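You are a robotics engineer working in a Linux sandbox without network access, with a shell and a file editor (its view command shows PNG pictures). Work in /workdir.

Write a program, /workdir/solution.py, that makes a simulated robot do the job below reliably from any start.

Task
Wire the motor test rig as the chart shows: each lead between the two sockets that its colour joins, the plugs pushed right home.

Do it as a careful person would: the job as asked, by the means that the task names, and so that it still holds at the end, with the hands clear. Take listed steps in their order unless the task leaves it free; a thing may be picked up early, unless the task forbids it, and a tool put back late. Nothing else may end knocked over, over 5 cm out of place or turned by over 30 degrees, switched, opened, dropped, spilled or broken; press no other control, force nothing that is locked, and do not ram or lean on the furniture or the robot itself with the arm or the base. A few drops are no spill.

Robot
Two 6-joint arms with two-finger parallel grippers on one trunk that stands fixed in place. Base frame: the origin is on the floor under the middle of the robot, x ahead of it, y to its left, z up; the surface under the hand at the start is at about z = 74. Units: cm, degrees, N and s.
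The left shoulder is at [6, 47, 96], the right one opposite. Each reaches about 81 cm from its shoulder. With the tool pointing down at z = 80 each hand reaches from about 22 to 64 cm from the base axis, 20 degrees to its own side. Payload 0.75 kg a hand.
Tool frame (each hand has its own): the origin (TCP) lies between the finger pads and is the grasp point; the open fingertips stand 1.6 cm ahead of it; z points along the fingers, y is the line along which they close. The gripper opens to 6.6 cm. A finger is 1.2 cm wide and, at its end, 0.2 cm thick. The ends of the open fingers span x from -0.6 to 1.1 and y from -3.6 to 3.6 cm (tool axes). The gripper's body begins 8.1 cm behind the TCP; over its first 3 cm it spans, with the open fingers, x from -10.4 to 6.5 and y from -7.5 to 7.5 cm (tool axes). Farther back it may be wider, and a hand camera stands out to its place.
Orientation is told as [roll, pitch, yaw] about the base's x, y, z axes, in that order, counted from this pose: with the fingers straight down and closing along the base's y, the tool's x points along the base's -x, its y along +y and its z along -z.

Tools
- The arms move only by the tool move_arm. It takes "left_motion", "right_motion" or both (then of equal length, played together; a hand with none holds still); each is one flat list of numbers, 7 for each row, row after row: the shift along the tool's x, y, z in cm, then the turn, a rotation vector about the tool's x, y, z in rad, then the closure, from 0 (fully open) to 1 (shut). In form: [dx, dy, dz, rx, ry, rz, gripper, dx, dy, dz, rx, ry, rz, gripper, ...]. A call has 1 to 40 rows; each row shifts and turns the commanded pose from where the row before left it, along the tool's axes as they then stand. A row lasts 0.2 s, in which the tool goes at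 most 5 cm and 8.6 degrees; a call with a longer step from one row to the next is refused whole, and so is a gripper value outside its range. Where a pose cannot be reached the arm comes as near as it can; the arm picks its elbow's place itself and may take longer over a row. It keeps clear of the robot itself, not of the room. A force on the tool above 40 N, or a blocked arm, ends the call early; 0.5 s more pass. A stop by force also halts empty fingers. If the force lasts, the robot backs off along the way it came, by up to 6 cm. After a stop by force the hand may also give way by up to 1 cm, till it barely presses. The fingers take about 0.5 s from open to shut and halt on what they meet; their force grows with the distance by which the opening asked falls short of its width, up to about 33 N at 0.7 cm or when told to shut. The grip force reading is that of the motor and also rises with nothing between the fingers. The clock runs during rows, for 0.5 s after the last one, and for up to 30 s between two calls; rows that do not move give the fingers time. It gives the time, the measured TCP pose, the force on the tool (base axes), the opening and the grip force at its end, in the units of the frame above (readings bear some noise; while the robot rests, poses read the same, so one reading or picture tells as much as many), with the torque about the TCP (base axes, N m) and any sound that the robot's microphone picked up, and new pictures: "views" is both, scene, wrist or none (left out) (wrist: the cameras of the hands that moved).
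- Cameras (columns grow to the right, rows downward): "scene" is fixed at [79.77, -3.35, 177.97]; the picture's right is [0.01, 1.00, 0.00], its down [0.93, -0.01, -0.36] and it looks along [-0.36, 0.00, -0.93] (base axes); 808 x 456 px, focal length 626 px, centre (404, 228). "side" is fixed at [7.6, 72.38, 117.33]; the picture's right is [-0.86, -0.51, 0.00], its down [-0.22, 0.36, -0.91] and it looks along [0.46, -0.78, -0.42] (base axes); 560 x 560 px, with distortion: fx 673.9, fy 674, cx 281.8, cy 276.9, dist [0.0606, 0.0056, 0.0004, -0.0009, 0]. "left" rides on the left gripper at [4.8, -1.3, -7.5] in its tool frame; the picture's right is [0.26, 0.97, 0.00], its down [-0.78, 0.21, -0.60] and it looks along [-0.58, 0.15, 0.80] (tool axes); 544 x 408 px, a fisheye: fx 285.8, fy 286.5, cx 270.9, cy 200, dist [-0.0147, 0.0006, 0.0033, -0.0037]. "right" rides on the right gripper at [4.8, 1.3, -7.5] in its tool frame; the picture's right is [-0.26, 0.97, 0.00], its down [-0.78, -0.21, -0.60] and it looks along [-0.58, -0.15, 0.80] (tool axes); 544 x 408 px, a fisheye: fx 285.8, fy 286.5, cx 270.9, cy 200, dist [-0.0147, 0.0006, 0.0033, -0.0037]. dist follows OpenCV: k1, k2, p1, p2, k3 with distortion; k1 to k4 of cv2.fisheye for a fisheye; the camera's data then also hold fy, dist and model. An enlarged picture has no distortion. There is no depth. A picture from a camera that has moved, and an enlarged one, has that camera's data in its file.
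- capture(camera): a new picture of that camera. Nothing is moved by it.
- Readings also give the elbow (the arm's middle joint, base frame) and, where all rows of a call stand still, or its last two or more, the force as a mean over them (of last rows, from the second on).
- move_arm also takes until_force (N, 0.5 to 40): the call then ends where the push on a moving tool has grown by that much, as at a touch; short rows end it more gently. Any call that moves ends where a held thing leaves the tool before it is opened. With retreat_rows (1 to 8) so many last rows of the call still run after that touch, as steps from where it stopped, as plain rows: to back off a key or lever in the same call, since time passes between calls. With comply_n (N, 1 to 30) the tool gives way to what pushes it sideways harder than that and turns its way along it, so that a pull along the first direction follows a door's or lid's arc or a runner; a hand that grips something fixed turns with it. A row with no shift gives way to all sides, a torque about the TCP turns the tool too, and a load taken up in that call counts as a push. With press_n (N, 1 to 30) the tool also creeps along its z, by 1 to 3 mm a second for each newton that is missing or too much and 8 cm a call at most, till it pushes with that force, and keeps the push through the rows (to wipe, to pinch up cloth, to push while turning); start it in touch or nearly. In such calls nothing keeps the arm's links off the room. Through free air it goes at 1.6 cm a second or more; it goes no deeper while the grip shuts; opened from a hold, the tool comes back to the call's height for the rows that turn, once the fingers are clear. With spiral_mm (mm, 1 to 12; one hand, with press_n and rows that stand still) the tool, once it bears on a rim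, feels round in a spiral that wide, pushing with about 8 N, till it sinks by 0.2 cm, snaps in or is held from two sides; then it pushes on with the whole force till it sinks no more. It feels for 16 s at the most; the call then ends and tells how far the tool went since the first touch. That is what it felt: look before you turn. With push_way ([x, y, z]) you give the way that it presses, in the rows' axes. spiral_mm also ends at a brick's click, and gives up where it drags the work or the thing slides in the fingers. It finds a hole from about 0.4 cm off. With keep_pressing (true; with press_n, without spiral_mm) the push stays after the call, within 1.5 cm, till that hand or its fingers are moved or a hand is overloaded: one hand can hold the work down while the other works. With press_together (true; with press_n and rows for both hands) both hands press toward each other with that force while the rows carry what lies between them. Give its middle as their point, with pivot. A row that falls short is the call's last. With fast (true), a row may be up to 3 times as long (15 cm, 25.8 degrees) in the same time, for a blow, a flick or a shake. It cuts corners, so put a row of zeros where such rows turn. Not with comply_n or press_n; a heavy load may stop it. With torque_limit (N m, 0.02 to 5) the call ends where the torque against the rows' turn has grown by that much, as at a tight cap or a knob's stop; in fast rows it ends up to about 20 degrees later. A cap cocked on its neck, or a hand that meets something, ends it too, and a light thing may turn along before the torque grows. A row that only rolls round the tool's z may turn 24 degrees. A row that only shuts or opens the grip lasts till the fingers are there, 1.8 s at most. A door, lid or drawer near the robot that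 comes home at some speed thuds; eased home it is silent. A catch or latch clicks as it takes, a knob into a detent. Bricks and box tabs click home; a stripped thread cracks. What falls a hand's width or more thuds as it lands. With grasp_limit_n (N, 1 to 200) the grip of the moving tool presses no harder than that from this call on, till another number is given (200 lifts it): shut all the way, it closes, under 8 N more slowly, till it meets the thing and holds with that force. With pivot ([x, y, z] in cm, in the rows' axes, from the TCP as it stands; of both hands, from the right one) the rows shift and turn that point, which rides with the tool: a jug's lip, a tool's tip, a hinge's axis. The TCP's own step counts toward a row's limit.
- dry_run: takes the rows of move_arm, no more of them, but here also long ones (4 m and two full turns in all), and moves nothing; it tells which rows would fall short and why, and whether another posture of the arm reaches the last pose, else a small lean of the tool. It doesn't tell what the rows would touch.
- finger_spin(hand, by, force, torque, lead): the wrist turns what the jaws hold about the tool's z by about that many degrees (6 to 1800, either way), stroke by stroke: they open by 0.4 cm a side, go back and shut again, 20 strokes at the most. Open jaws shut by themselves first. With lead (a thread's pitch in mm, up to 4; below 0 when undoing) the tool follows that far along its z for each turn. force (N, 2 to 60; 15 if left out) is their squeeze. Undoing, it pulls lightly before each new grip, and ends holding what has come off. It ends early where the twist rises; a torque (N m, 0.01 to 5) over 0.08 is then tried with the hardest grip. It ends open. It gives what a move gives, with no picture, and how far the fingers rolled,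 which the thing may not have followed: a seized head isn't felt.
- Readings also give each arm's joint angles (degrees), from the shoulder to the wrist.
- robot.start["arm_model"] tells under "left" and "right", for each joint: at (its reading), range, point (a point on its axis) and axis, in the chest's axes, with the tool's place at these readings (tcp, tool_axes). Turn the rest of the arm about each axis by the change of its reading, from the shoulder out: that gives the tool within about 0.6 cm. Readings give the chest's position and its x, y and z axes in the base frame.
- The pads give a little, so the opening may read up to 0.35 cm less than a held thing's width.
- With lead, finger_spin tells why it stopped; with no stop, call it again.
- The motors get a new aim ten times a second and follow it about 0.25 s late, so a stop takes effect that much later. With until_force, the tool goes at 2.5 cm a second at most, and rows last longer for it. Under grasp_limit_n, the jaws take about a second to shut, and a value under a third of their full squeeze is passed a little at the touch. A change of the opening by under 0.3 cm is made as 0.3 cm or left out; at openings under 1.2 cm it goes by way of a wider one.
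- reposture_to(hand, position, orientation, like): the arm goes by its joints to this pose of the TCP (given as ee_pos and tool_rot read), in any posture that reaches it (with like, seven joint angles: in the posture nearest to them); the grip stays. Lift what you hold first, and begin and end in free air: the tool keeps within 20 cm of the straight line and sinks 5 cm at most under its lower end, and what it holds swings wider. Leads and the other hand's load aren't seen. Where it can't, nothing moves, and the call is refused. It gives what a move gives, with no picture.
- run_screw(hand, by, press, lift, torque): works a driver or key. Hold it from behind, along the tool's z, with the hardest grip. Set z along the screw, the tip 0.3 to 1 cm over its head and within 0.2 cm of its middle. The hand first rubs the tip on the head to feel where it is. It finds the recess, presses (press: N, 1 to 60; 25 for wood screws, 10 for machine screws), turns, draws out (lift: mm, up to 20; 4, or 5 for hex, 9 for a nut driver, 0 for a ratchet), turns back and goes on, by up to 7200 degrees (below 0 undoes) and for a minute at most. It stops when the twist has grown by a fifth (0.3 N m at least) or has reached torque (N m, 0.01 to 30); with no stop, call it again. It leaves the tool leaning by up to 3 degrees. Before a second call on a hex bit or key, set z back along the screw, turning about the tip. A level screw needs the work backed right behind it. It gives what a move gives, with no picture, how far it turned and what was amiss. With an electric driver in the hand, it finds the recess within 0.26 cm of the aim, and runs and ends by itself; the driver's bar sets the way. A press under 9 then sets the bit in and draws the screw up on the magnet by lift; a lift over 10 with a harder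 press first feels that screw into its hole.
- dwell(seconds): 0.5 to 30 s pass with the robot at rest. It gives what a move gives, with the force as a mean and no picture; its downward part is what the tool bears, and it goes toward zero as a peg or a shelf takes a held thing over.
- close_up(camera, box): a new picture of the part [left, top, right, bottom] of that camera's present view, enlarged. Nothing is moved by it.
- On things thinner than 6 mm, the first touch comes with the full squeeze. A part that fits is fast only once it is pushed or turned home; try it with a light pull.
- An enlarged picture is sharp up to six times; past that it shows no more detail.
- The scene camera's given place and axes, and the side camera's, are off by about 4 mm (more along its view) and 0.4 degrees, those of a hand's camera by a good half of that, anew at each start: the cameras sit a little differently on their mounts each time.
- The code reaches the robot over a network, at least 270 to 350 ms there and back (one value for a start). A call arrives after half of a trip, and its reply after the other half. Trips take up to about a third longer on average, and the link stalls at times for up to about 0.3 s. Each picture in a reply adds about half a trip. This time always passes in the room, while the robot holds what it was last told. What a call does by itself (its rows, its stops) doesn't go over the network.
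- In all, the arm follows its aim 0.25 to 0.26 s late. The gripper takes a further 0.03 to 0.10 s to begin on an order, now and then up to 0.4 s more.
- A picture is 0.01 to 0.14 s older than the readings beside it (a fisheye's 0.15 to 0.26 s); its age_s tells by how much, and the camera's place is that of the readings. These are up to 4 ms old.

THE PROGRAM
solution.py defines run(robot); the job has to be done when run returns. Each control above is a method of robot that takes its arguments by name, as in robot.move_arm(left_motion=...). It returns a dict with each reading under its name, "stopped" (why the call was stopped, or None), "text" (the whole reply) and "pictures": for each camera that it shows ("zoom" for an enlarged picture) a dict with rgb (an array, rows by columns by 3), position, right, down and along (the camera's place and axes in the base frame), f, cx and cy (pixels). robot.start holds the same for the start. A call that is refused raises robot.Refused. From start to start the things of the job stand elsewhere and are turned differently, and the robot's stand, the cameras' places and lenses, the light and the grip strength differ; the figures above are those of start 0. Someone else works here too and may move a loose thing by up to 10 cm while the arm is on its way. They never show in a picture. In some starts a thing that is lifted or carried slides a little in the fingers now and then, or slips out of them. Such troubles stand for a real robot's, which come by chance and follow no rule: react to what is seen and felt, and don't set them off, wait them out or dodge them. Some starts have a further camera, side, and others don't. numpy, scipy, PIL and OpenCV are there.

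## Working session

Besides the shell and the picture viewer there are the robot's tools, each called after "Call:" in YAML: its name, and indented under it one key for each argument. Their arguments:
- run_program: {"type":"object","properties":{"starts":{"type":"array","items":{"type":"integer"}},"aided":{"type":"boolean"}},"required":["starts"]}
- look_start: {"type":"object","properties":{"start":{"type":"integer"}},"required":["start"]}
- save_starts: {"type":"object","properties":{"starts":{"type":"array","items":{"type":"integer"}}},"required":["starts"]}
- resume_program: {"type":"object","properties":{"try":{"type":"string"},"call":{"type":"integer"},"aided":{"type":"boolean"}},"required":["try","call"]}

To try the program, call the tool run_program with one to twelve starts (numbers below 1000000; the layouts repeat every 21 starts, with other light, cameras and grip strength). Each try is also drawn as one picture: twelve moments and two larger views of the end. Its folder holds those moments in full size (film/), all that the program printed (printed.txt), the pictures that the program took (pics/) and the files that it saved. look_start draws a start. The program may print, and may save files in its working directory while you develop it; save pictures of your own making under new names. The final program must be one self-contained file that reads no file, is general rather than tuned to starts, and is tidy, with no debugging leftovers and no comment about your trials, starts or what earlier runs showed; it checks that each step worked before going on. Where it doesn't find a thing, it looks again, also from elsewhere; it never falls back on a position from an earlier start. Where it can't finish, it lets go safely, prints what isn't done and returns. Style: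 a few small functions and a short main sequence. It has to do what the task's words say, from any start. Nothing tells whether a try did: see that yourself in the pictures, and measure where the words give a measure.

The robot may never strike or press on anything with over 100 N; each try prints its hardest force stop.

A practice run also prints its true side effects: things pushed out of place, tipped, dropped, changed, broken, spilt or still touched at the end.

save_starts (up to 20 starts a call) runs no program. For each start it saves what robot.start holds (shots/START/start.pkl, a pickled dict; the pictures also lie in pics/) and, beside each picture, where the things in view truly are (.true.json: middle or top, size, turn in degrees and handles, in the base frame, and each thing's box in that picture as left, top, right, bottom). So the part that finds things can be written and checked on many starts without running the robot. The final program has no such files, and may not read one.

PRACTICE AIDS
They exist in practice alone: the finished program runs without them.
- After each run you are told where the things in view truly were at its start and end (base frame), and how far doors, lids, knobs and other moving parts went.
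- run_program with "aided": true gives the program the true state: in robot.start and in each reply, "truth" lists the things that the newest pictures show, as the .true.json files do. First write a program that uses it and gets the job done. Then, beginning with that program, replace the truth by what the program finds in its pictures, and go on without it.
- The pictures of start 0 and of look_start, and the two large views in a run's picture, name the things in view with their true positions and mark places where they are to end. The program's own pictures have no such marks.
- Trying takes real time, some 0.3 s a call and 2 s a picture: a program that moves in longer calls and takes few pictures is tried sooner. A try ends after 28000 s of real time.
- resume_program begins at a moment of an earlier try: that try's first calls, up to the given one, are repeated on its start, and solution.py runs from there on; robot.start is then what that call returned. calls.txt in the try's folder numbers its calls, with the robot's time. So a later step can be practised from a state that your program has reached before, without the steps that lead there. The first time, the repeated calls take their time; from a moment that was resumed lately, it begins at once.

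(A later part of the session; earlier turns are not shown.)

```bash
cd /workdir && cat src/a_base.py src/b_*.py
```

```text
"""Wires the motor test rig as its chart shows.

The rig serves as the target on which both arms are calibrated. A plug is taken off the table with
the hand leaning over its cord, so that the hand, leaning the other way, holds it upright. A plug
that can't be taken so where it lies is first laid out in front of the rig.
Lengths are in cm, angles in degrees; poses are 4 x 4 matrices in the base frame.
"""
import contextlib
import itertools

import cv2
import numpy as np
from scipy.optimize import least_squares
from scipy.spatial.transform import Rotation

TABLE, DECK, HIGH = 74.0, 78.15, 90.0  # heights of the table, of the modules' tops and of travel
UP = np.array([0.0, 0.0, 1.0])


class Setback(Exception):
    """A step didn't work; the plug is looked for and tried anew."""


# ---------------------------------------------------------------- geometry

inv, norm = np.linalg.inv, np.linalg.norm


def first(option):
    return option[0]


def unit(v):
    return v / norm(v, axis=-1, keepdims=True)


def between(heading, other):
    return abs((heading - other + 180) % 360 - 180)


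def rot(axes, angles):
    return Rotation.from_euler(axes, angles, degrees=True).as_matrix()


def rotvec(T):
    return Rotation.from_matrix(T[:3, :3]).as_rotvec()


def pose(R=np.eye(3), p=(0, 0, 0)):
    T = np.eye(4)
    T[:3, :3], T[:3, 3] = R, p
    return T


def twist(x):
    return pose(Rotation.from_rotvec(x[:3]).as_matrix(), x[3:])


def shifted(T, by):
    return pose(p=by) @ T


def raised(T, height):
    return shifted(T, max(height - T[2, 3], 0) * UP)


def apply(T, points):
    return np.asarray(points, float) @ T[:3, :3].T + T[:3, 3]


def beyond(x, y, box):
    """How far a point lies beyond each side of a box: (x from, x to, y from, y to)."""
    return np.array([box[0] - x, x - box[1], box[2] - y, y - box[3]])


def inside(x, y, box, margin=0.0):
    return beyond(x, y, box).max(0) < margin


DOWN = np.diag([-1.0, 1.0, -1.0])


def leaning(heading, lean):
    """Tool axes with the fingers leaning toward the heading and the camera on the other side."""
    return rot("ZY", [heading, -lean]) @ DOWN


class View:
    """An undistorted picture with its camera's pose T."""

    def __init__(self, pic):
        u, _, v = np.linalg.svd(np.column_stack([pic["right"], pic["down"], pic["along"]]))
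        self.rgb, self.T = pic["rgb"], pose(u @ v, pic["position"])
        self.K = np.array([[pic["f"], 0, pic["cx"] - .5], [0, pic["f"], pic["cy"] - .5], [0, 0, 1]])

    def pixels(self, points, T=None):
        q = apply(inv(self.T if T is None else T), points) @ self.K.T
        return q[..., :2] / np.maximum(q[..., 2:], 1e-3)

    def on_plane(self, px, plane):
        """The x and y at which the pixels' rays meet the plane."""
        q = np.c_[px, np.ones(len(px))] @ inv(self.homography(plane)).T
        return q[:, :2] / q[:, 2:]

    def homography(self, plane):
        return self.K @ (inv(self.T) @ plane)[:3, [0, 1, 3]]

    def sample(self, image, points):
        """The image's values where a grid of points shows; 0 outside the picture."""
        return cv2.remap(image, np.float32(self.pixels(points)), None, cv2.INTER_LINEAR)

    def cover(self, solids):
        """Where convex solids, given by their corners, show."""
        mask = np.zeros(self.rgb.shape[:2], np.uint8)
        for corners in solids:
            hull = cv2.convexHull(np.int32(np.clip(self.pixels(corners), -9999, 9999) * 8))
            cv2.fillConvexPoly(mask, hull, 1, shift=3)
        return mask > 0


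def grid(scale, box):
    """The x and y of the pixels of a top view, at so many pixels per cm."""
    return np.mgrid[box[0]:box[1]:1 / scale, box[2]:box[3]:1 / scale]


def correlate(image, patch, mask):
    score = cv2.matchTemplate(image, patch, cv2.TM_CCOEFF_NORMED, mask=np.uint8(mask))
    return np.where(np.abs(score) <= 1, score, 0)


def best_of(score):
    return np.unravel_index(np.argmax(score), score.shape)


def disc(radius):
    return cv2.getStructuringElement(cv2.MORPH_ELLIPSE, (2 * round(radius) + 1,) * 2)


# ---------------------------------------------------------------- the arms

WRIST_AXES = rot("Y", -90) @ DOWN
STIFFNESS = np.array([550, 550, 550, 200, 200, 200])  # of the joints, in N cm per degree
PICTURE = np.array([544, 408])
WIDE, NEAR, HELD = (70, 0, 474, 330), (130, 0, 410, 240), (171, 40, 371, 240)  # parts of a hand camera's picture
HALVES = (75, 0, 290, 120), (252, 0, 467, 120)
FINGERTIP = [(x, y, 1.6) for x in (-.12, .87) for y in (0, .2)]
FINGER = [*FINGERTIP, (-2.2, .55, -5), (1.9, .45, -5), (-2.2, 3, -5), (2.3, 3, -5)]
KNUCKLE = list(itertools.product((-2.3, 2.9), (.65, 3.4), (-6.6, -4.8)))
PALM = [list(itertools.product((-2, 2), (-7.5, 7.5), (-8.1, -11))),
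        [(x, y, z) for x, z in ((5.4, -6.7), (6.2, -7.9), (0, -9)) for y in (-3.3, 3.3)],  # camera
        [(x, y, z) for x, z in ((-9.7, -9.3), (-11.1, -11.6), (0, -9)) for y in (-3.3, 3.3)]]  # bracket


def jaws(width, parts=(FINGER, KNUCKLE)):
    """The corners of the fingers' parts, in the tool's frame."""
    return [(np.array(part) + (0, width / 2, 0)) * (1, side, 1) for part in parts for side in (1, -1)]


class Arm:
    """One arm. Its poses are the true ones: those of the joints' readings plus their calibrated offsets."""

    def __init__(self, robot, side):
        self.robot, self.side, self.sign = robot, side, 1 if side == "left" else -1
        model = robot.start["arm_model"][side]
        shoulder, elbow, wrist, tcp = np.array([*(model["point"][i] for i in (1, 3, 5)), model["tcp"]])
        self.shoulder = shoulder + robot.start["chest position"]
        self.links = norm([elbow - shoulder, wrist - elbow, tcp - wrist], axis=1)
        self.crook = np.degrees(np.arccos(unit(elbow - shoulder)[2])) - model["at"][1]
        self.shoulder_end = model["range"][1][1]
        self.offsets, self.mount_error = np.zeros(6), np.zeros(6)
        self.grip, self.held, self.snapped, self.tugged = 0.0, np.eye(4), False, False
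        self.take_in(robot.start)
        self.aim = self.reading
        camera = View(robot.start["pictures"][side])
        self.mount, self.lens = inv(self.reading) @ camera.T, camera.K

    def take_in(self, reply):
        self.reading = pose(rot("xyz", reply[self.side + "_tool_rot"]) @ DOWN, reply[self.side + "_ee_pos"])
        self.width, self.force = reply[self.side + "_gripper_width"], np.array(reply[self.side + "_wrist_force"])

    def forward(self, q):
        upper, fore = rot("ZY", [[q[0], q[1] + self.crook - 90], [q[0], q[1] + q[2] - 90]])
        R = fore @ rot("XYX", q[3:]) @ WRIST_AXES
        return pose(R, self.shoulder + self.links @ [upper[:, 0], fore[:, 0], R[:, 2]])

    def joints(self, T):
        """Elbow up, wrist bent the usual way; beyond reach, the all but stretched arm."""
        upper, fore, hand = self.links
        w = T[:3, 3] - hand * T[:3, 2] - self.shoulder
        r = min(norm(w), upper + fore - .3)
        a, b = np.degrees(np.arccos([(upper ** 2 + r * r - fore ** 2) / (2 * upper * r),
                                     (fore ** 2 + r * r - upper ** 2) / (2 * fore * r)]))
        heading, rise = np.degrees([np.arctan2(w[1], w[0]), np.arcsin(unit(w)[2])])
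        M = rot("ZY", [heading, b - rise]).T @ T[:3, :3] @ WRIST_AXES.T
        wrist = np.arctan2(M[1, 0], -M[2, 0]), np.arccos(np.clip(M[0, 0], -1, 1)), np.arctan2(M[0, 1], M[0, 2])
        return np.r_[heading, 90 - rise - a - self.crook, a + b + self.crook, np.degrees(wrist)]

    def ease(self, T):
        """By how many degrees the pose is clear of the joints' ends and of the singular postures."""
        q = self.joints(T) - self.offsets
        return min(self.shoulder_end - q[1], q[1] + 45, (q[2] - self.crook - 20) / 2, 140 - q[2],
                   105 - abs(q[3]), q[4] - 14, 116 - q[4], 165 - abs(q[5]))

    @property
    def tool(self):
        return self.forward(self.joints(self.reading) + self.offsets)

    @property
    def plug(self):
        return self.tool @ self.held

    def camera(self, q):
        return self.forward(q + self.offsets) @ self.mount @ twist(self.mount_error)

    def send(self, rows, **options):
        try:
            reply = self.robot.move_arm(**{self.side + "_motion": np.ravel(rows).tolist()}, **options)
        except self.robot.Refused as refusal:
            self.aim = self.reading
            raise Setback(str(refusal)) from refusal
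        self.take_in(reply)
        self.snapped |= "snap" in reply["text"]
        self.stopped = reply["stopped"] or ("out of reach" in reply["text"] and "the arm fell short")

    def play(self, path, rest=0, **options):
        """Runs the commanded pose along the path, then holds it for so many rows."""
        steps = [inv(a) @ b for a, b in zip([self.aim] + path, path)] + [np.eye(4)] * rest
        self.aim = path[-1] if path else self.aim
        for i in range(0, len(steps), 40):
            self.send([(*s[:3, 3], *rotvec(s), self.grip) for s in steps[i:i + 40]], **options)
            if self.stopped:
                if "sank" not in self.stopped: dbg("STOP", self.stopped[:90])
                self.aim = self.reading
                break

    def go(self, path, rest=0):
        """Runs a path on which nothing should stop the arm."""
        self.play(path, rest)
        if self.stopped:
            self.tugged |= "force" in self.stopped or "blocked" in self.stopped
            raise Setback(self.stopped)

    def line(self, goal, step):
        """A straight path of commanded poses."""
        turn, shift = rotvec(inv(self.aim) @ goal), goal[:3, 3] - self.aim[:3, 3]
        n = int(max(norm(shift) / step, norm(turn) / .12)) + 1
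        return [shifted(self.aim @ twist(np.r_[turn * t, 0, 0, 0]), shift * t) for t in np.arange(1, n + 1) / n]

    def sweep(self, q0, q1, floor=0):
        """A path on which all joints turn evenly, raised where it dips under the floor."""
        n = int(np.abs(q1 - q0).max() / 9) + 1
        while True:
            path = [raised(self.forward(q), floor) for q in np.linspace(q0, q1, n + 1)]
            steps = [inv(a) @ b for a, b in zip(path, path[1:])]
            excess = max(max(norm(s[:3, 3]) / 3.5, norm(rotvec(s)) / .14) for s in steps)
            if excess <= 1:
                return path[1:]
            n = int(n * excess) + 1

    def travel(self, goal, rest=1):
        """Goes up, across and down to the goal."""
        self.aim = self.reading
        here, there = self.joints(self.aim), self.joints(goal) - self.offsets
        over_here, over_there = (self.joints(raised(self.forward(q), HIGH)) for q in (here, there))
        floor = min(self.forward(over_here)[2, 3], self.forward(over_there)[2, 3], HIGH)
        path = self.sweep(here, over_here) + self.sweep(over_here, over_there, floor) + self.sweep(over_there, there)
        try:
            self.go(path, rest)
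        except Setback as setback:
            if "force" in str(setback):
                self.retrace([self.forward(here), *path])
            raise

    def retrace(self, path):
        """Goes back to the beginning of a path and draws back from there, which frees the hand of a cord."""
        reached = np.argmin([norm(T - self.reading) for T in path])
        self.play(self.line(path[reached], 1) + path[:reached][::-1])
        self.draw_back(8)

    def draw_back(self, by):
        self.play(self.line(self.aim @ pose(p=(0, 0, -by)), 1))

    def nudge(self, by, step=1.5):
        self.go(self.line(shifted(self.aim, by), step))

    def head_for(self, goal, step=.7):
        self.go(self.line(self.aim @ inv(self.tool) @ goal, step))

    def settle(self, goal, within, point):
        """Goes straight to the goal; works against the joints' friction till the tool's point is there."""
        for attempt in range(9):
            miss = apply(goal, point) - apply(self.tool, point)
            miss[2] -= np.clip(miss[2], -.15, .15)
            if attempt < 2 and norm(rotvec(inv(self.tool) @ goal)) > .015:
                self.head_for(goal)
            elif norm(miss) > within:
                self.nudge(.75 * miss, .7)
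            else:
                break
        dbg("settle", attempt, apply(goal, point) - apply(self.tool, point), np.degrees(rotvec(goal @ inv(self.tool))))

    def press_down(self, force=4, **options):
        self.play([], 12, press_n=force, push_way=(-self.tool[2, :3]).tolist(), **options)

    def drag(self, goal, force):
        """Moves the commanded pose slowly to the goal, pressing down."""
        self.play(self.line(goal, .15), 1, press_n=force, push_way=(-self.tool[2, :3]).tolist())

    def bear(self, force):
        """Winds the joints up by as much as it takes for the tool to meet this force."""
        q = self.joints(self.reading)
        levers = np.degrees([(self.forward(q + turn) - self.forward(q))[:3, 3] for turn in np.eye(6)])
        self.play(self.line(self.forward(self.joints(self.aim) + levers @ (self.force - force) / STIFFNESS), .4))

    def relax(self):
        """Unwinds the joints, so that the tool presses on nothing."""
        for _ in range(4):
            self.bear(2 * UP)
            if norm(self.force) < 7:
                break
        self.aim = self.reading

    def open_to(self, width, rest=0):
        """Sets the opening; without rows of rest, it changes during the next move."""
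        self.grip = float(np.clip(1 - width / 6.6, 0, 1))
        if rest:
            self.play([], rest)

    def squeeze(self, force=200):
        self.play([], 3, grasp_limit_n=force)

    def regrip(self):
        """Lets go for a moment, too short for a springy cord to pull the plug away, and grips with full force."""
        self.send([(0, 0, 0, 0, 0, 0, grip) for grip in (1 - 1.5 / 6.6, 1, 1, 1)], grasp_limit_n=200)

    def look(self, box):
        view = View(self.robot.close_up(camera=self.side, box=list(box))["pictures"]["zoom"])
        view.arm, view.q, view.width = self, self.joints(view.T @ inv(self.mount)), self.width
        view.T, self.view = self.camera(view.q), view
        return view

    def zoom_on(self, point, size):
        """A picture of so many cm round a point."""
        ray, f = apply(inv(self.camera(self.joints(self.reading))), point), self.lens[0, 0]
        middle, half = self.lens[:2, 2] + f * np.arccos(unit(ray)[2]) * unit(ray[:2]), f * size / 2 / norm(ray)
        middle = np.clip(middle, half, PICTURE - half)
        return self.look(np.r_[middle - half, middle + half].astype(int).tolist())

    def look_at(self, target, heading, lean, distance, box):
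        """Points the fingers at the target, or as near to it as they can, and takes a picture."""
        R, homeward = leaning(heading, lean), unit((self.shoulder - target) * (1, 1, 0))
        goals = [pose(R, target - distance * R[:, 2] + shift * homeward) for shift in range(25)]
        self.travel(max(goals, key=lambda goal: min(self.ease(goal), 4)), 2)
        return self.look(box)

    def park(self):
        """Goes out of the way, to where the camera overlooks the arm's half of the table."""
        self.open_to(6.6)
        goal = pose(leaning(-15 * self.sign, 20), (34, 26 * self.sign, 117))
        if norm(self.tool[:3, 3] - goal[:3, 3]) > 3:
            self.travel(goal, 2)


def hidden(view, margin):
    """Where the fingers, grown by about the margin, hide a hand camera's view."""
    tool = view.T @ inv(view.arm.mount @ twist(view.arm.mount_error))
    mask = view.cover(apply(tool, part) for part in jaws(view.width))
    return cv2.dilate(np.uint8(mask), disc(margin * view.K[0, 0] / 10)) > 0
```

```bash
cd /workdir && cat src/c_*.py src/d_*.py
```

```text
# ---------------------------------------------------------------- the rig

# In the rig's frame: x away from its user, y to the left, z = 0 on the modules' tops.
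# The sockets come in an order in which the plugs that are home leave the hand room for the next.
SOCKETS = {"SWITCH OUT": (-4.7, 5.8), "METER V": (4.7, -1.1), "METER A": (4.7, -4.9), "MOTOR +": (4.7, -9.1),
           "SPEED WIPER": (-4.7, -6.4), "MOTOR -": (4.7, -12.7), "SUPPLY -": (4.7, 7.9), "METER COM": (4.7, 2.7),
           "SPEED LOW": (-4.7, -2.4), "SPEED HIGH": (-4.7, -10.4), "SUPPLY +": (4.7, 11.9), "SWITCH IN": (-4.7, 10.2)}
RED_SOCKETS = ("SUPPLY +", "METER V", "METER A", "MOTOR +")
BOARD = (-7.1, 12.2, -15.1, 15.1)
MODULES = {(3.4, 11.6, 5.5, 14.2): (75, 110, 115), (3.4, 11.6, -6.9, 4.6): (215, 215, 200),
           (3.4, 11.6, -14.2, -7.7): (85, 85, 85), (-6.0, 1.5, 3.0, 12.9): (140, 140, 140),
           (-6.0, 1.5, -12.6, -0.2): (200, 190, 140)}  # with their colours
CONTROLS = {(-2.7, -0.7, 6.7, 9.3): DECK + .8, (-2.7, -0.7, -7.4, -5.4): DECK + 1.2}  # rocker and knob, to their tops
FITTINGS = {**CONTROLS, (6.8, 9.0, -13.7, -8.3): DECK + 2}  # and the motor
CHART = (14, 99, -33, 33)
SURROUNDINGS = {(-99, 99, -99, 99): TABLE, (-99, -28, -99, 99): 82, (-99, 99, -99, -47): 78,
                CHART: 90}  # the table, the robot's stand, the trays and the chart


def drawn_face(x, y):
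    """The rig's colours, seen from above."""
    face = np.full(x.shape + (3,), (110, 145, 165), np.uint8)
    face[inside(x, y, BOARD)] = 150, 120, 80
    for box, colour in MODULES.items():
        face[inside(x, y, box)] = colour
    for name, (sx, sy) in SOCKETS.items():
        r = np.hypot(x - sx, y - sy)
        face[r < .75] = (200, 70, 65) if name in RED_SOCKETS else 60
        face[r < .3] = 160
        face[r < .23] = 45
    return face


def search_rig(view):
    """The rig's rough pose, found by sliding its drawing over a top view."""
    x, y = grid(3, (6, 94, -44, 44))
    top, found = view.sample(view.rgb, np.dstack([x, y, 0 * x + DECK])), []
    for yaw in range(-45, 46, 3):
        u, v = np.tensordot(rot("Z", -yaw)[:2, :2], grid(9, (-17, 17, -17, 17)), 1)
        score = correlate(top, cv2.blur(drawn_face(u, v), (3, 3))[::3, ::3], inside(u, v, BOARD)[::3, ::3])
        at = best_of(score)
        found.append((score[at], pose(rot("Z", yaw), (x[at] + 17, y[at] + 17, DECK))))
    return max(found, key=first)


def peak(score):
    """The best match's shift (columns, rows) from the map's middle, or None."""
    i, j = best_of(score)
    if score[i, j] < .6 or not (0 < i < len(score) - 1 and 0 < j < len(score) - 1):
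        return None
    fine = [(a - c) / (2 * (a + c - 2 * b) - 1e-9) for a, b, c in (score[i, j - 1:j + 2], score[i - 1:i + 2, j])]
    return np.array([j, i]) + fine - len(score) // 2


class Rig:
    """The rig's pose T, the sightings of it that calibrate the arms, and how the work on it stands."""

    def __init__(self, T, arms):
        self.T, self.rough, self.arms, self.sightings = T, T, arms, []
        self.entered = {}  # for each socket with a pin in it: the arm that put it there, and the plug's pose at home
        self.plugged = {}  # for each socket with a plug right home: its colour
        self.snapped = set()  # the sockets in which the plug was heard to snap in
        self.snags = dict.fromkeys(SOCKETS, 0)  # how often a plug has stopped short of home
        self.tried, self.mishaps = [], []  # the tool's poses in the present attempt, and those that have failed
        self.laid = []  # the points and the headings at which the present plug has been set down

    def socket(self, name):
        return apply(self.T, (*SOCKETS[name], 0))

    def blocks(self):
        """Boxes with their tops' heights: those of the rig's body, and those of what stands on it."""
        body = [(BOARD, TABLE + 1), *((box, DECK) for box in MODULES)]
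        plugs = [(np.repeat(SOCKETS[name], 2) + (-.6, .6, -.6, .6), DECK + 5.5) for name in self.plugged]
        return body, [*FITTINGS.items(), *plugs]

    def ground(self, points):
        """The height of the table or of the rig under each point."""
        x, y, _ = np.moveaxis(apply(inv(self.T), points), -1, 0)
        return np.max([np.where(inside(x, y, box), top, TABLE) for box, top in self.blocks()[0]], 0)

    def edge_near(self, point):
        """How far a point lies outside the board, and the outward direction there."""
        gaps = beyond(*apply(inv(self.T), point)[:2], BOARD)
        return gaps.max(), self.T[:3, :2] @ ((-1, 0), (1, 0), (0, -1), (0, 1))[gaps.argmax()]

    def failures_near(self, point):
        return sum(norm(apply(T, PINCH) - point) < 1.5 for T in self.mishaps)

    def covers(self, view):
        """Where the rig's body shows in a view, and where the things on it do."""
        def corners(box, foot, top):
            x, y = np.reshape(box, (2, 2)) + (-.4, .4)
            return apply(self.T, list(itertools.product(x, y, (foot - DECK, top - DECK + .2))))

        return [view.cover(corners(box, foot, top) for box, top in blocks)
                for blocks, foot in zip(self.blocks(), (TABLE, DECK))]

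    def match(self, view, reach):
        """For each socket in view, its name and how well its drawing matches at each shift."""
        rgb = np.pad(cv2.GaussianBlur(view.rgb, (0, 0), .7), ((reach, reach), (reach, reach), (0, 0)), "edge")
        for name, (sx, sy) in SOCKETS.items():
            px = view.pixels(self.socket(name) + [(a, b, 0) for a in (-1, 1) for b in (-1, 1)])
            (u0, v0), (u1, v1) = np.floor(px.min(0)).astype(int), np.ceil(px.max(0)).astype(int)
            if min(u0, v0) < 0 or max(u1, v1) > min(view.rgb.shape[:2]) or v1 - v0 < 8:
                continue
            v, u = np.mgrid[3 * v0:3 * v1, 3 * u0:3 * u1] / 3
            x, y = view.on_plane(np.c_[u.ravel(), v.ravel()], self.T).T.reshape(2, *u.shape)
            patch = cv2.GaussianBlur(drawn_face(x, y), (0, 0), 2.5)[::3, ::3]
            window = rgb[v0:v1 + 2 * reach, u0:u1 + 2 * reach]
            yield name, correlate(window, patch, np.hypot(x - sx, y - sy)[::3, ::3] < 1.1)

    def sight(self, view, doubt):
        """Finds the sockets in a view whose pose is off by about doubt degrees; notes them if enough agree."""
        f, start, spread = view.K[0, 0], view.T, doubt * np.repeat([.01, .2], 3)
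        maps = [score for _, score in self.match(view, int(f * np.radians(doubt)) + 5)]
        if not maps:
            return False
        votes = sum(cv2.dilate(np.maximum(m, 0) ** 3, disc(5)) for m in maps)
        dv, du = np.array(best_of(cv2.GaussianBlur(votes, (0, 0), 3))) - len(votes) // 2
        x = np.array([dv / f, -du / f, 0, 0, 0, 0])
        for reach in (14, 5, 3):
            view.T = start @ twist(x)
            shifts = {name: peak(score) for name, score in self.match(view, reach)}
            names = np.array([name for name in shifts if shifts[name] is not None])
            if len(names) < 4:
                view.T = start
                return False
            points = np.array([self.socket(name) for name in names])
            px = view.pixels(points) + [shifts[name] for name in names]
            for width in (reach / 2, .6):
                x = least_squares(lambda x: np.r_[(view.pixels(points, start @ twist(x)) - px).ravel(), x / spread / 2],
                                  x, loss="cauchy", f_scale=width, x_scale=spread).x
        agree, view.T = norm(view.pixels(points, start @ twist(x)) - px, axis=1) < 1.5, start
        if agree.sum() >= 6:
            self.sightings.append((view, apply(inv(self.T), points[agree]), px[agree]))
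        return agree.sum() >= 6

    def calibrate(self):
        """Fits the rig's pose, the joints' offsets and the cameras' mounts; gives the typical miss in pixels."""
        spread = np.r_[.03, 1, 1, np.tile(np.r_[1.5, .7, .7, 3, 3, 3, [.003] * 3, [.2] * 3], 2)]

        def misfit(x):
            self.T = self.rough @ twist(np.r_[0, 0, x[:3], 0])
            for arm, part in zip(self.arms, x[3:].reshape(2, 12)):
                arm.offsets, arm.mount_error = part[:6].copy(), part[6:].copy()
            misses = [view.pixels(apply(self.T, points), view.arm.camera(view.q)) - px
                      for view, points, px in self.sightings]
            return np.r_[np.vstack(misses).ravel(), x / spread]

        x = least_squares(misfit, 0 * spread, x_scale=5 * spread, loss="soft_l1", f_scale=2, ftol=1e-5).x
        return np.median(np.abs(misfit(x)[:-len(x)]))


def survey(robot, arms):
    """Finds the rig and calibrates both arms on it."""
    for arm in arms:
        arm.offsets, arm.mount_error = np.zeros((2, 6))
        arm.park()
    score, T = search_rig(View(robot.capture(camera="scene")["pictures"]["scene"]))
    rig = Rig(T, arms)
    for arm in arms:
        good = 0
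        for heading, lean in ((25, 20), (-10, 45), (-70, 45), (-60, 10), (-115, 10), (-35, 30), (0, 25), (-90, 30)):
            if good < 5:
                good += rig.sight(arm.look_at(T[:3, 3], heading * arm.sign, lean, 18, WIDE), 7)
        arm.park()
        dbg(arm.side, good)
        if good < 3:
            raise Setback("the rig wasn't found")
    miss = rig.calibrate()
    dbg(score, miss, rig.T[:3, 3], arms[0].offsets, arms[0].mount_error, arms[1].offsets, arms[1].mount_error)
    if miss > 1:
        raise Setback("the pictures of the rig don't agree")
    return rig


# ---------------------------------------------------------------- leads in pictures

COLOURS = {"red": (.1, .5), "yellow": (0, .5), "green": (.05, .35), "blue": (.2, .42), "black": (.1, .55)}
SCALE = 8  # pixels per cm in top views


def ring(radius, z):
    angles = np.radians(np.arange(22.5, 360, 45))
    return np.c_[radius * np.cos(angles), radius * np.sin(angles), np.full(8, z)]


# A plug's frame lies where its pin leaves its body, with z along the pin and y across two flats.
BODY = np.vstack([ring(.48, 0), ring(.61, -.13), ring(.61, -2.67), ring(.48, -2.8)])
PIN = np.vstack([ring(.21, 0), ring(.21, 1.35), ring(.11, 1.56)])
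TAIL = np.vstack([ring(.35, -2.8), ring(.22, -3.7)])
TIP, GRIPPED = np.array([0, 0, 1.55]), np.array([0, 0, -1.6])


def plug_at(point, heading, pitch=0):
    """A plug with its gripped part at the point and its cord leaving toward the heading, upward by the pitch."""
    return pose(leaning(heading, pitch - 90), point) @ pose(p=-GRIPPED)


def bearings(axis):
    """The heading and the pitch of a plug whose pin points along the axis."""
    return np.degrees([np.arctan2(-axis[1], -axis[0]), np.arcsin(-axis[2])])


def stencil(u, v):
    """Weights that give a high sum on a thick bar with a cord at one end; u runs toward the cord."""
    parts = ((1, (-1.5, 1.1, 0, .45)), (-.7, (-1.5, 2.4, .7, 1.1)), (-.5, (-2.4, -1.75, 0, .5)),
             (.25, (1.4, 2.4, 0, .15)), (-.25, (1.45, 2.4, .45, .65)))
    return sum(weight * inside(u, abs(v), box, .01) / inside(u, abs(v), box, .01).sum() for weight, box in parts)


def tint(view, colour):
    """How strongly each pixel shows a lead's colour; COLOURS holds the values for 'not' and 'surely'."""
    r, g, b = cv2.split(np.float32(cv2.GaussianBlur(view.rgb, (0, 0), .8) / view.arm.table_colour * (55, 70, 82)))
    top = np.maximum(np.maximum(r, g), b)
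    hues = {"red": r - np.maximum(g, b), "yellow": np.minimum(r, 1.1 * g) - b,
            "green": g - np.maximum(r, b), "blue": b - np.maximum(r, g)}
    if colour in hues:
        return hues[colour] / (top + 3)
    return np.maximum(1 - top / 50, -.4) - 2 * np.maximum(np.max(list(hues.values()), 0) / (top + 3) - .25, 0)


def evidence(view, colour):
    low, high = COLOURS[colour]
    return np.clip((tint(view, colour) - low) / (high - low), 0, 1)


def maxima(score, points, apart, least, count):
    """The indices of the highest scores, best first, at points that lie so far apart."""
    score, found = score.copy(), []
    while len(found) < count and score.max() > least:
        found.append(best_of(score))
        score[norm(points - points[found[-1]], axis=2) < apart] = least
    return found


def sockets_of(dots):
    """The names of the sockets of which these dots (as complex numbers) are a plan, or None."""
    sockets = np.array([complex(*xy) for xy in SOCKETS.values()])
    a, b = dots[list(best_of(abs(dots[:, None] - dots)))]
    plans = [p + (dots - a) * (q - p) / (b - a) for p, q in itertools.permutations(sockets, 2)]
    gaps = [abs(plan[:, None] - sockets) for plan in plans if .5 < plan.std() / dots.std() < 1]
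    if not gaps:
        return None
    nearest, terms = min(gaps, key=lambda gap: gap.min(1).sum()).argmin(1), np.c_[dots, dots.conj(), np.ones(len(dots))]
    misses = abs(terms @ np.linalg.pinv(terms) @ sockets[nearest] - sockets[nearest])
    dbg("chart", misses.max())
    return [list(SOCKETS)[i] for i in nearest] if misses.max() < 1 and len(set(nearest)) == len(dots) else None


def wiring_in(view, rig):
    """The two sockets of each colour, from the dots on the chart (a plan of the rig), or None."""
    x, y = grid(SCALE, (0, 30, -40, 40))
    points = apply(rig.T @ pose(rot("Y", -65), (16, 0, TABLE - DECK)), np.dstack([x, y, 0 * x]))
    r, free = norm(grid(SCALE, (-2, 2.1, -2, 2.1)), axis=0), view.sample(np.float32(~hidden(view, .3)), points)
    core, rim, pairs = r < .4, (r > .9) & (r < 1.4), []
    for colour in COLOURS:
        score = cv2.filter2D(view.sample(evidence(view, colour), points), -1, core / core.sum() - rim / rim.sum())
        dots = [x[at] + 1j * y[at] for at in maxima(score * cv2.erode(free, disc(SCALE)), points, 3, .5, 3)]
        pairs.append(itertools.combinations(dots, 2))
    for dots in itertools.product(*pairs):
        names = sockets_of(np.ravel(dots))
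        if names:
            return dict(zip(COLOURS, zip(names[::2], names[1::2])))
    return None


class Map:
    """A top view of a part of the table, put together from views: for each colour, where it shows."""

    def __init__(self, rig, views, area):
        x, y = grid(SCALE, area)
        self.points = np.dstack([x, y, rig.ground(np.dstack([x, y, 0 * x])) + .55])
        self.on_rig, sharpness = self.points[..., 2] > TABLE + 1, []
        for view in views:
            body, things = rig.covers(view)
            seen, past_rig = (view.sample(np.float32(~mask), self.points) > .99
                              for mask in (hidden(view, .2) | things, body))
            detail = view.K[0, 0] / norm(self.points - view.T[:3, 3], axis=2) ** 2
            sharpness.append((seen & (past_rig | self.on_rig)) * detail)
        self.rig, self.views, self.seen, self.source = rig, views, np.max(sharpness, 0) > 0, np.argmax(sharpness, 0)

    def shows(self, colour):
        return self.seen * np.choose(self.source, [v.sample(evidence(v, colour), self.points) for v in self.views])

    def plugs(self, colour):
        """(Score, pose) of the likeliest lying plugs of a colour."""
        shown, headings, square = np.float32(self.shows(colour)), np.arange(0, 360, 15), grid(SCALE, (-3.5, 3.6) * 2)
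        scores = [cv2.filter2D(shown, -1, stencil(*np.tensordot(rot("Z", -h)[:2, :2], square, 1))) for h in headings]
        score, heading = np.max(scores, 0) - .3 * self.on_rig, headings[np.argmax(scores, 0)]
        return [(score[at], plug_at(self.points[at], heading[at])) for at in maxima(score, self.points, 3, .2, 8)]

    def crowding(self, point):
        """How much of the rig or of any lead there is at a point."""
        near = np.exp(-norm(self.points[..., :2] - point[:2], axis=2) ** 2 / .5) + 1e-12
        return np.average(self.on_rig + sum(map(self.shows, COLOURS)), weights=near)

    def cords(self, colours, socket):
        """The points round and just over a socket, counted from it, at which both hands' cameras show a cord."""
        x, y = grid(5, (-2.4, 2.5) * 2)
        offsets = np.vstack([np.dstack([x, y, 0 * x + z]) for z in np.arange(.15, 3, .3)])
        agreed = np.zeros(offsets.shape[:2], bool)
        for colour in colours:
            shown = {view.arm: 0 for view in self.views}
            for view in self.views:
                cm = view.K[0, 0] / norm(socket - view.T[:3, 3])
                thin = cv2.morphologyEx(np.maximum(tint(view, colour), 0), cv2.MORPH_TOPHAT, disc(.4 * cm))
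                there = view.sample(cv2.dilate(thin, disc(.1 * cm)), socket + offsets)
                shown[view.arm] = np.maximum(shown[view.arm], there)
            agreed |= np.minimum(*shown.values()) > .2
        return offsets[agreed]

    def is_bare(self, colour, name):
        """Whether a socket shows in full, with nothing of this colour standing above it."""
        socket, (across, height) = self.rig.socket(name), grid(5, (-.4, .5, 1.6, 2.9))[..., None]
        stands = max(view.sample(evidence(view, colour), socket + height * UP
                                 + across * unit(np.cross(UP, socket - view.T[:3, 3]))).mean() for view in self.views)
        return stands < .45 and any(np.max(dict(self.rig.match(view, 3)).get(name, 0)) > .88 for view in self.views)


def search_plug(views, colour, plug, reach):
    """The score and pose of the plug that fits the views best, within reach (x, y, z, heading, pitch) of a guess."""
    u, v = grid(4, (-2.25, 2.3, -1, 1.1)) * np.array([1, .9])[:, None, None]
    u, v, weights = (a[stencil(u, v) != 0] for a in (u, v, stencil(u, v)))
    shown = [cv2.GaussianBlur(np.where(hidden(view, 0), .3, evidence(view, colour)), (0, 0), 4) for view in views]
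    guess, chance = np.r_[apply(plug, GRIPPED), bearings(plug[:3, 2])], np.random.default_rng(0)
    x = chance.uniform(-1, 1, (20000, 5)) * reach
    for step in (1, .7, .5, .3, .2, .1):
        centres, cords = guess[:3] + x[:, :3], rot("ZY", (guess[3:] + x[:, 3:]) * (1, -1))[..., 0]
        score = -.03 * norm(x[:, :2], axis=1)
        for view, image in zip(views, shown):
            sides = unit(np.cross(cords, centres - view.T[:3, 3]))
            points = centres[:, None] + u[:, None] * cords[:, None] + v[:, None] * sides[:, None]
            score += view.sample(image, points) @ weights / len(views)
        best = x[np.argsort(-score)[:60]]
        x = np.clip(np.repeat(best, 50, 0) + step * chance.normal(0, (.3, .3, .5, 12, 15), (3000, 5)), -reach, reach)
    return score.max(), plug_at(guess[:3] + best[0, :3], *guess[3:] + best[0, 3:])


def triangulate(views, plugs):
    """The point and the axis on which a plug's poses, each fitted in one view, agree."""
    points = [apply(plug, GRIPPED) for plug in plugs]
    rays = [unit(point - view.T[:3, 3]) for view, point in zip(views, points)]
    across = [np.eye(3) - np.outer(ray, ray) for ray in rays]
    planes = [unit(np.cross(ray, plug[:3, 2])) for ray, plug in zip(rays, plugs)]
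    axis = np.linalg.solve(sum(np.outer(n, n) for n in planes) + .003 * np.eye(3), sum(plug[:3, 2] for plug in plugs))
    return np.linalg.solve(sum(across), sum(a @ point for a, point in zip(across, points))), unit(axis)


def outline(view, T, parts):
    """Points on the outline of a plug's parts, in its frame, and the outward directions there, in the picture."""
    points, normals = [], []
    for part in parts:
        px = view.pixels(apply(T, part))
        hull = cv2.convexHull(np.float32(px), returnPoints=False)[:, 0]
        a, b = hull, np.roll(hull, -1)
        lengths = np.cumsum(np.r_[0, norm(px[b] - px[a], axis=1)])
        side, share = np.divmod(np.interp(np.arange(0, lengths[-1], 3), lengths, range(len(lengths))), 1)
        a, b = a[side.astype(int)], b[side.astype(int)]
        edge, out = part[a] + share[:, None] * (part[b] - part[a]), unit(px[b] - px[a])[:, ::-1] * (1, -1)
        others = view.cover(apply(T, other) for other in (BODY, PIN, TAIL) if other is not part)
        bare = view.sample(np.float32(others), apply(T, edge)[None])[0] == 0
        points, normals = [*points, *edge[bare]], [*normals, *out[bare]]
    return np.array(points), np.array(normals)


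def fit_plug(view, colour, guess, spread, tilts=(0,)):
    """The share of a plug's outline that fits the picture, and its pose, sought near the guess and near its tilts.

    The spread tells how far it may turn about and shift along its own axes."""
    hue, free = tint(view, colour)[..., None], np.float32(~hidden(view, .05))
    rgb = cv2.GaussianBlur(np.sqrt(np.float32(view.rgb)), (0, 0), .8) / 10
    pixel = norm(guess[:3, 3] - view.T[:3, 3]) / view.K[0, 0]
    spread = np.r_[np.radians(spread[:3]), spread[3:]]

    def fit(tilt, along):
        def placed(x):
            return guess @ pose(rot("Y", tilt), GRIPPED) @ twist(x) @ pose(p=-GRIPPED)

        x = spread * (0, 0, 0, 0, 0, along)
        for image, reach in ((hue, .4), (hue, .25), (rgb, .15), (rgb, .08), (rgb, .04)):
            points, normals = outline(view, placed(x), [BODY] if image is hue else [BODY, PIN, TAIL])
            steps = np.arange(-int(reach / pixel) - 3, int(reach / pixel) + 4)
            across = np.float32(view.pixels(apply(placed(x), points))[:, None] + steps[:, None] * normals[:, None])
            values, clear = (np.atleast_3d(cv2.remap(a, across, None, cv2.INTER_LINEAR)) for a in (image, free))
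            drops = values[:, :-4] + values[:, 1:-3] - values[:, 3:-1] - values[:, 4:]
            drops *= clear[:, :-4] * clear[:, 4:] > .99
            drops = drops[..., 0] if image is hue else norm(drops, axis=2)
            in_view = clear[:, len(steps) // 2 - 3, 0] * clear[:, len(steps) // 2 + 3, 0] > .99
            found, edge = in_view & (drops.max(1) > .15), across[np.arange(len(points)), drops.argmax(1) + 2]

            def misses(x):
                return ((view.pixels(apply(placed(x), points)) - edge) * normals).sum(1)[found] * pixel

            x = least_squares(lambda x: np.r_[np.tanh(misses(x) / (reach / 3 + pixel)) / 2, x / spread], x,
                              x_scale=spread, ftol=1e-4).x
        axis = unit(np.subtract(*view.pixels(apply(placed(x), [TIP, GRIPPED]))))
        weights = 1 + 3 * (normals @ axis) ** 2  # it is the ends that tell a tilt toward the camera
        match = np.exp(-(misses(x) / max(.03, 1.8 * pixel)) ** 2) @ weights[found] / (weights[in_view].sum() + 5)
        share = (np.abs(misses(x)) < max(.025, 1.5 * pixel)).sum() / (in_view.sum() + 5)
        return match - .003 * abs(tilt) - .005 * norm(x / spread) ** 2, share, placed(x)

    return max(itertools.starmap(fit, itertools.product(tilts, (0, -1.2, 1.2))), key=first)[1:]


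def way_to_socket(rig, view, name, point):
    """The share of a socket's rings that shows, and the shift to its middle from where a point shows on the rig."""
    x, y = grid(50, (-1.6, 1.61) * 2)
    points = apply(rig.T, np.dstack([x + SOCKETS[name][0], y + SOCKETS[name][1], 0 * x]))
    top = view.sample(cv2.GaussianBlur(np.sqrt(np.float32(view.rgb)), (0, 0), 1), points)
    slopes = cv2.Sobel(top, -1, 0, 1) + 1j * cv2.Sobel(top, -1, 1, 0)
    edges = (slopes ** 2).sum(2)  # with twice their angle, so that it is all one which side is the brighter
    edges /= abs(edges) + 2
    z = (x + 1j * y)[36:-36, 36:-36]
    rings = sum(np.exp(-((abs(z) - radius) / .03) ** 2) for radius in (.75, .3, .23)) * np.exp(-2j * np.angle(z))
    score = (cv2.filter2D(edges.real, -1, rings.real) - cv2.filter2D(edges.imag, -1, rings.imag)) / abs(rings).sum()
    at = best_of(score * (np.hypot(x, y) < .8))
    return score[at], points[at] - apply(rig.T, (*view.on_plane(view.pixels([point]), rig.T)[0], 0))
```

```bash
cd /workdir && cat src/e_*.py
```

```text
# ---------------------------------------------------------------- choosing poses

PINCH = np.array([.3, 0, 1.2])  # where a plug's axis passes between the fingers
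AJAR = 2.2  # the opening with which the fingers go round a plug
ROOMY, BLOCKED = .45, -3  # the merits of a pose that is good enough and of one that can't be taken
TETHER = 31  # how far a plug is taken from its lead's other plug


def hold(tilt=50, flip=0, roll=0):
    """A held plug's pose in the tool's frame; by default, the hold in which it is plugged in."""
    return pose(rot("ZXY", [roll, flip, -tilt]).T, PINCH) @ pose(p=-GRIPPED)


TILTS = (80, 65, 95, 50, 110, 125, 140)
PLAIN_HOLDS = [hold(tilt) for tilt in TILTS]  # those from which the hand can turn about the plug to the default
HOLDS = [hold(tilt, flip, roll) for roll in (0, -18, 18, -33, 33) for flip in (0, 180) for tilt in TILTS]
CORD_HOLDS = [held @ pose(p=2.6 * UP) for held in HOLDS]
SIGHT = [(4.8, -1.3, -7.5), (4.8, 1.3, -7.5), (2.8, 0, -1.5)]  # through which the camera sees the held plug
HAND, SHUT_HAND = (np.vstack([np.linspace(a, b, int(norm(b - a)) + 2)
                              for part in parts for a, b in itertools.combinations(np.array(part, float), 2)])
                   for parts in ((*jaws(AJAR), *PALM, SIGHT), (*jaws(0), *PALM)))


def backed(tool, by):
    return tool @ pose(p=(0, 0, -by))


def room_for(rig, tool, hand):
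    """How far the hand is clear of the table and of what stands on it; the fingertips need less room than the rest."""
    x, y, z = apply(inv(rig.T) @ tool, hand).T
    share, room = np.clip((1.6 - hand[:, 2]) / 6, 0, 1), 1.5
    for box, top in itertools.chain(*rig.blocks(), SURROUNDINGS.items()):
        may_touch = top < apply(tool, PINCH)[2] - .25
        above = (z + DECK - top + .5 * (1 - share) * may_touch) / (.15 + .85 * share)
        room = min(room, np.maximum(beyond(x, y, box).max(0) / (.3 + .7 * share), above).min())
    return room


def merit(rig, arm, tool, hand=HAND):
    """The hand's room at a pose, unless the joints' ease there is less; marked down where such a pose has failed."""
    ease = min(arm.ease(T) for T in (tool, backed(tool, 4), shifted(tool, 8 * UP))) / 10
    if ease <= 0:
        return BLOCKED + ease
    failures = sum(norm((T - tool)[:3] * (4, 4, 4, .5)) < 1 for T in rig.mishaps)
    return min(room_for(rig, tool, hand), ease) + ease / 100 - .4 * failures


def seats(rig, name):
    """The poses in which a plug may stand in a socket."""
    return [pose(leaning(heading, 0), rig.socket(name)) for heading in range(-110, 111, 10)]


def best_grasp(rig, arms, plugs, holds):
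    """The merit of the best way for a hand to be on one of these plugs, and its arm, plug and hold."""
    return max(((merit(rig, arm, plug @ inv(held)), arm, plug, held)
                for arm, plug, held in itertools.product(arms, plugs, holds)), key=first)


def spots(rig, scene, colour, plug):
    """Bare places on the table for a lying plug, as costs, points and headings, the cheapest first.

    A spot is cheap if it is near and not yet tried, and if the cord comes to it without a sharp turn or a pull."""
    clutter = np.max([scene.shows(other) > .5 for other in COLOURS if other != colour], 0) | ~scene.seen | scene.on_rig
    room = cv2.distanceTransform(np.uint8(~clutter), cv2.DIST_L2, 3)[::3 * SCALE, ::3 * SCALE].ravel() / SCALE
    places = scene.points[::3 * SCALE, ::3 * SCALE].reshape(-1, 3)
    anchors = [rig.socket(name) for name in rig.plugged if rig.plugged[name] == colour]
    source, found = anchors[0] if anchors else apply(plug, (0, 0, -15)), []
    for (place, space), heading in itertools.product(zip(places, room), range(-180, 180, 15)):
        way = (source - place)[:2]
        turn = between(np.degrees(np.arctan2(way[1], way[0])), heading)
        if space > 1.5 and place[0] > 26 and not (anchors and norm(way) + turn / 20 > TETHER):
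            cost = norm(place - plug[:3, 3]) / 20 + turn / 45 + max(4 - space, 0) / 2 + abs(20 - norm(way)) / 6
            repeats = sum(norm(point - place) < 7 and between(other, heading) < 40 for point, other in rig.laid)
            found.append((cost + 2 * repeats, place, heading))
    return sorted(found, key=first)


def best_spot(rig, places, arm, holds, rating):
    """The spot at which an arm had best set a plug down, and the hold for that; the rating tells how good
    a spot is for the step after."""
    best = np.inf, None, None
    for cost, place, heading in places:
        if cost > best[0] or not holds:
            break
        spot = plug_at(place, heading)
        room, _, _, held = best_grasp(rig, [arm], [shifted(spot, .4 * UP)], holds)
        if room > ROOMY:
            best = min(best, (cost + 4 * max(1 - rating(spot), 0), spot, held), key=first)
    return best[1:]


def good_holds(rig, arm, plug, holds, least):
    """Of the holds with which an arm can take a plug, the best and those that are nearly as good."""
    merits = [merit(rig, arm, plug @ inv(held)) for held in holds]
    return [held for held, room in zip(holds, merits) if room > max(least, min(max(merits), .7) - .1)]


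def way_to_rake(rig, scene, plug):
    """The arm and the hold with which to drag a plug sideways, away from what it lies against, and where to."""
    point = apply(plug, GRIPPED)
    gap, outward = rig.edge_near(point)
    way = max(plug[:3, 1], -plug[:3, 1], key=lambda way: (
        scene.crowding(point - 1.4 * way) - scene.crowding(point + 1.4 * way) + way @ outward / max(gap, 1) ** 2))
    _, arm, _, held = best_grasp(rig, rig.arms, [shifted(plug, UP + .5 * way)], HOLDS)
    return arm, held, shifted(plug, 2.5 * way)


def on_tips(R, point):
    """The tool's pose with these axes and its fingertips at the point."""
    return pose(R, point) @ pose(p=-np.mean(FINGERTIP, 0) * (1, 0, 1))


def way_to_brush(rig, socket, cord, tried):
    """The arm, its first pose and its stroke with which to push a cord off a socket: a long one, square to the cord."""
    options, steps = [], np.arange(0, 6, .5)
    for angle, arm, heading, lean in itertools.product(range(0, 360, 30), rig.arms, range(-90, 91, 30), (0, 25)):
        way = rot("Z", angle)[:, 0]
        behind = min(cord @ way) - .7
        point = socket + np.clip(behind, -2, 0) * way
        start = on_tips(leaning(heading, lean), point)
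        rooms = (merit(rig, arm, shifted(start, step * way), SHUT_HAND) for step in steps)
        repeats = sum(max(way @ unit(stroke), 0) ** 2 for stroke in tried)
        for length, room in zip(steps, itertools.accumulate(rooms, min)):
            x, y, _ = apply(inv(rig.T), point + length * way)
            if room < .35 or rig.ground(point) < DECK or any(inside(x, y, box, 1.2) for box in CONTROLS):
                break
            if length > 2:
                worth = behind + .4 * length + 2 * min(room, .8) - repeats - lean / 100
                options.append((worth, arm, start, length * way))
    return max(options, key=first)[1:] if options else None


def next_move(rig, scene, colour, name, plug):
    """What to do with a loose plug, the arm and the hold for that, and the spot to bring it to."""
    def by_merit(arms, holds):
        return sorted(arms, key=lambda arm: -best_grasp(rig, [arm], [plug], holds)[0])

    def for_turning(spot):
        return merit(rig, arm, spot @ inv(hold()))

    def for_users(spot):
        return min(best_grasp(rig, users, [spot @ pose(rot("X", turn))], PLAIN_HOLDS[:3])[0] for turn in (0, -40, 40))

    point = apply(plug, GRIPPED)
    gap, outward = rig.edge_near(point)
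    can_rake = gap > -1.5 and point[2] < TABLE + 2.5 and outward @ rig.T[:3, 0] < .5
    if can_rake and rig.failures_near(point) % 3 == 2:
        return "rake", *way_to_rake(rig, scene, plug)
    rooms = {arm: best_grasp(rig, [arm], seats(rig, name), [hold()])[0] for arm in rig.arms}
    users = [arm for arm in rig.arms if rooms[arm] >= min(max(rooms.values()), .7 if len(rig.laid) < 4 else .2)]
    room, arm, _, held = best_grasp(rig, users, [plug], [hold()])
    if room > ROOMY:
        return "take", arm, held, None
    places = spots(rig, scene, colour, plug)
    for arm in by_merit(users, PLAIN_HOLDS):
        spot, held = best_spot(rig, places, arm, good_holds(rig, arm, plug, PLAIN_HOLDS, ROOMY), for_turning)
        if spot is not None and for_turning(spot) > ROOMY:
            return "turn", arm, held, spot
    for holds, least in ((HOLDS, .2), (HOLDS + CORD_HOLDS, BLOCKED)):
        for arm in by_merit(rig.arms, holds):
            spot, held = best_spot(rig, places, arm, good_holds(rig, arm, plug, holds, least), for_users)
            if spot is not None:
                return "lay out", arm, held, spot
        if can_rake and gap < 4:
            return "rake", *way_to_rake(rig, scene, plug)
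    raise Setback("no hand can get at the plug")
```

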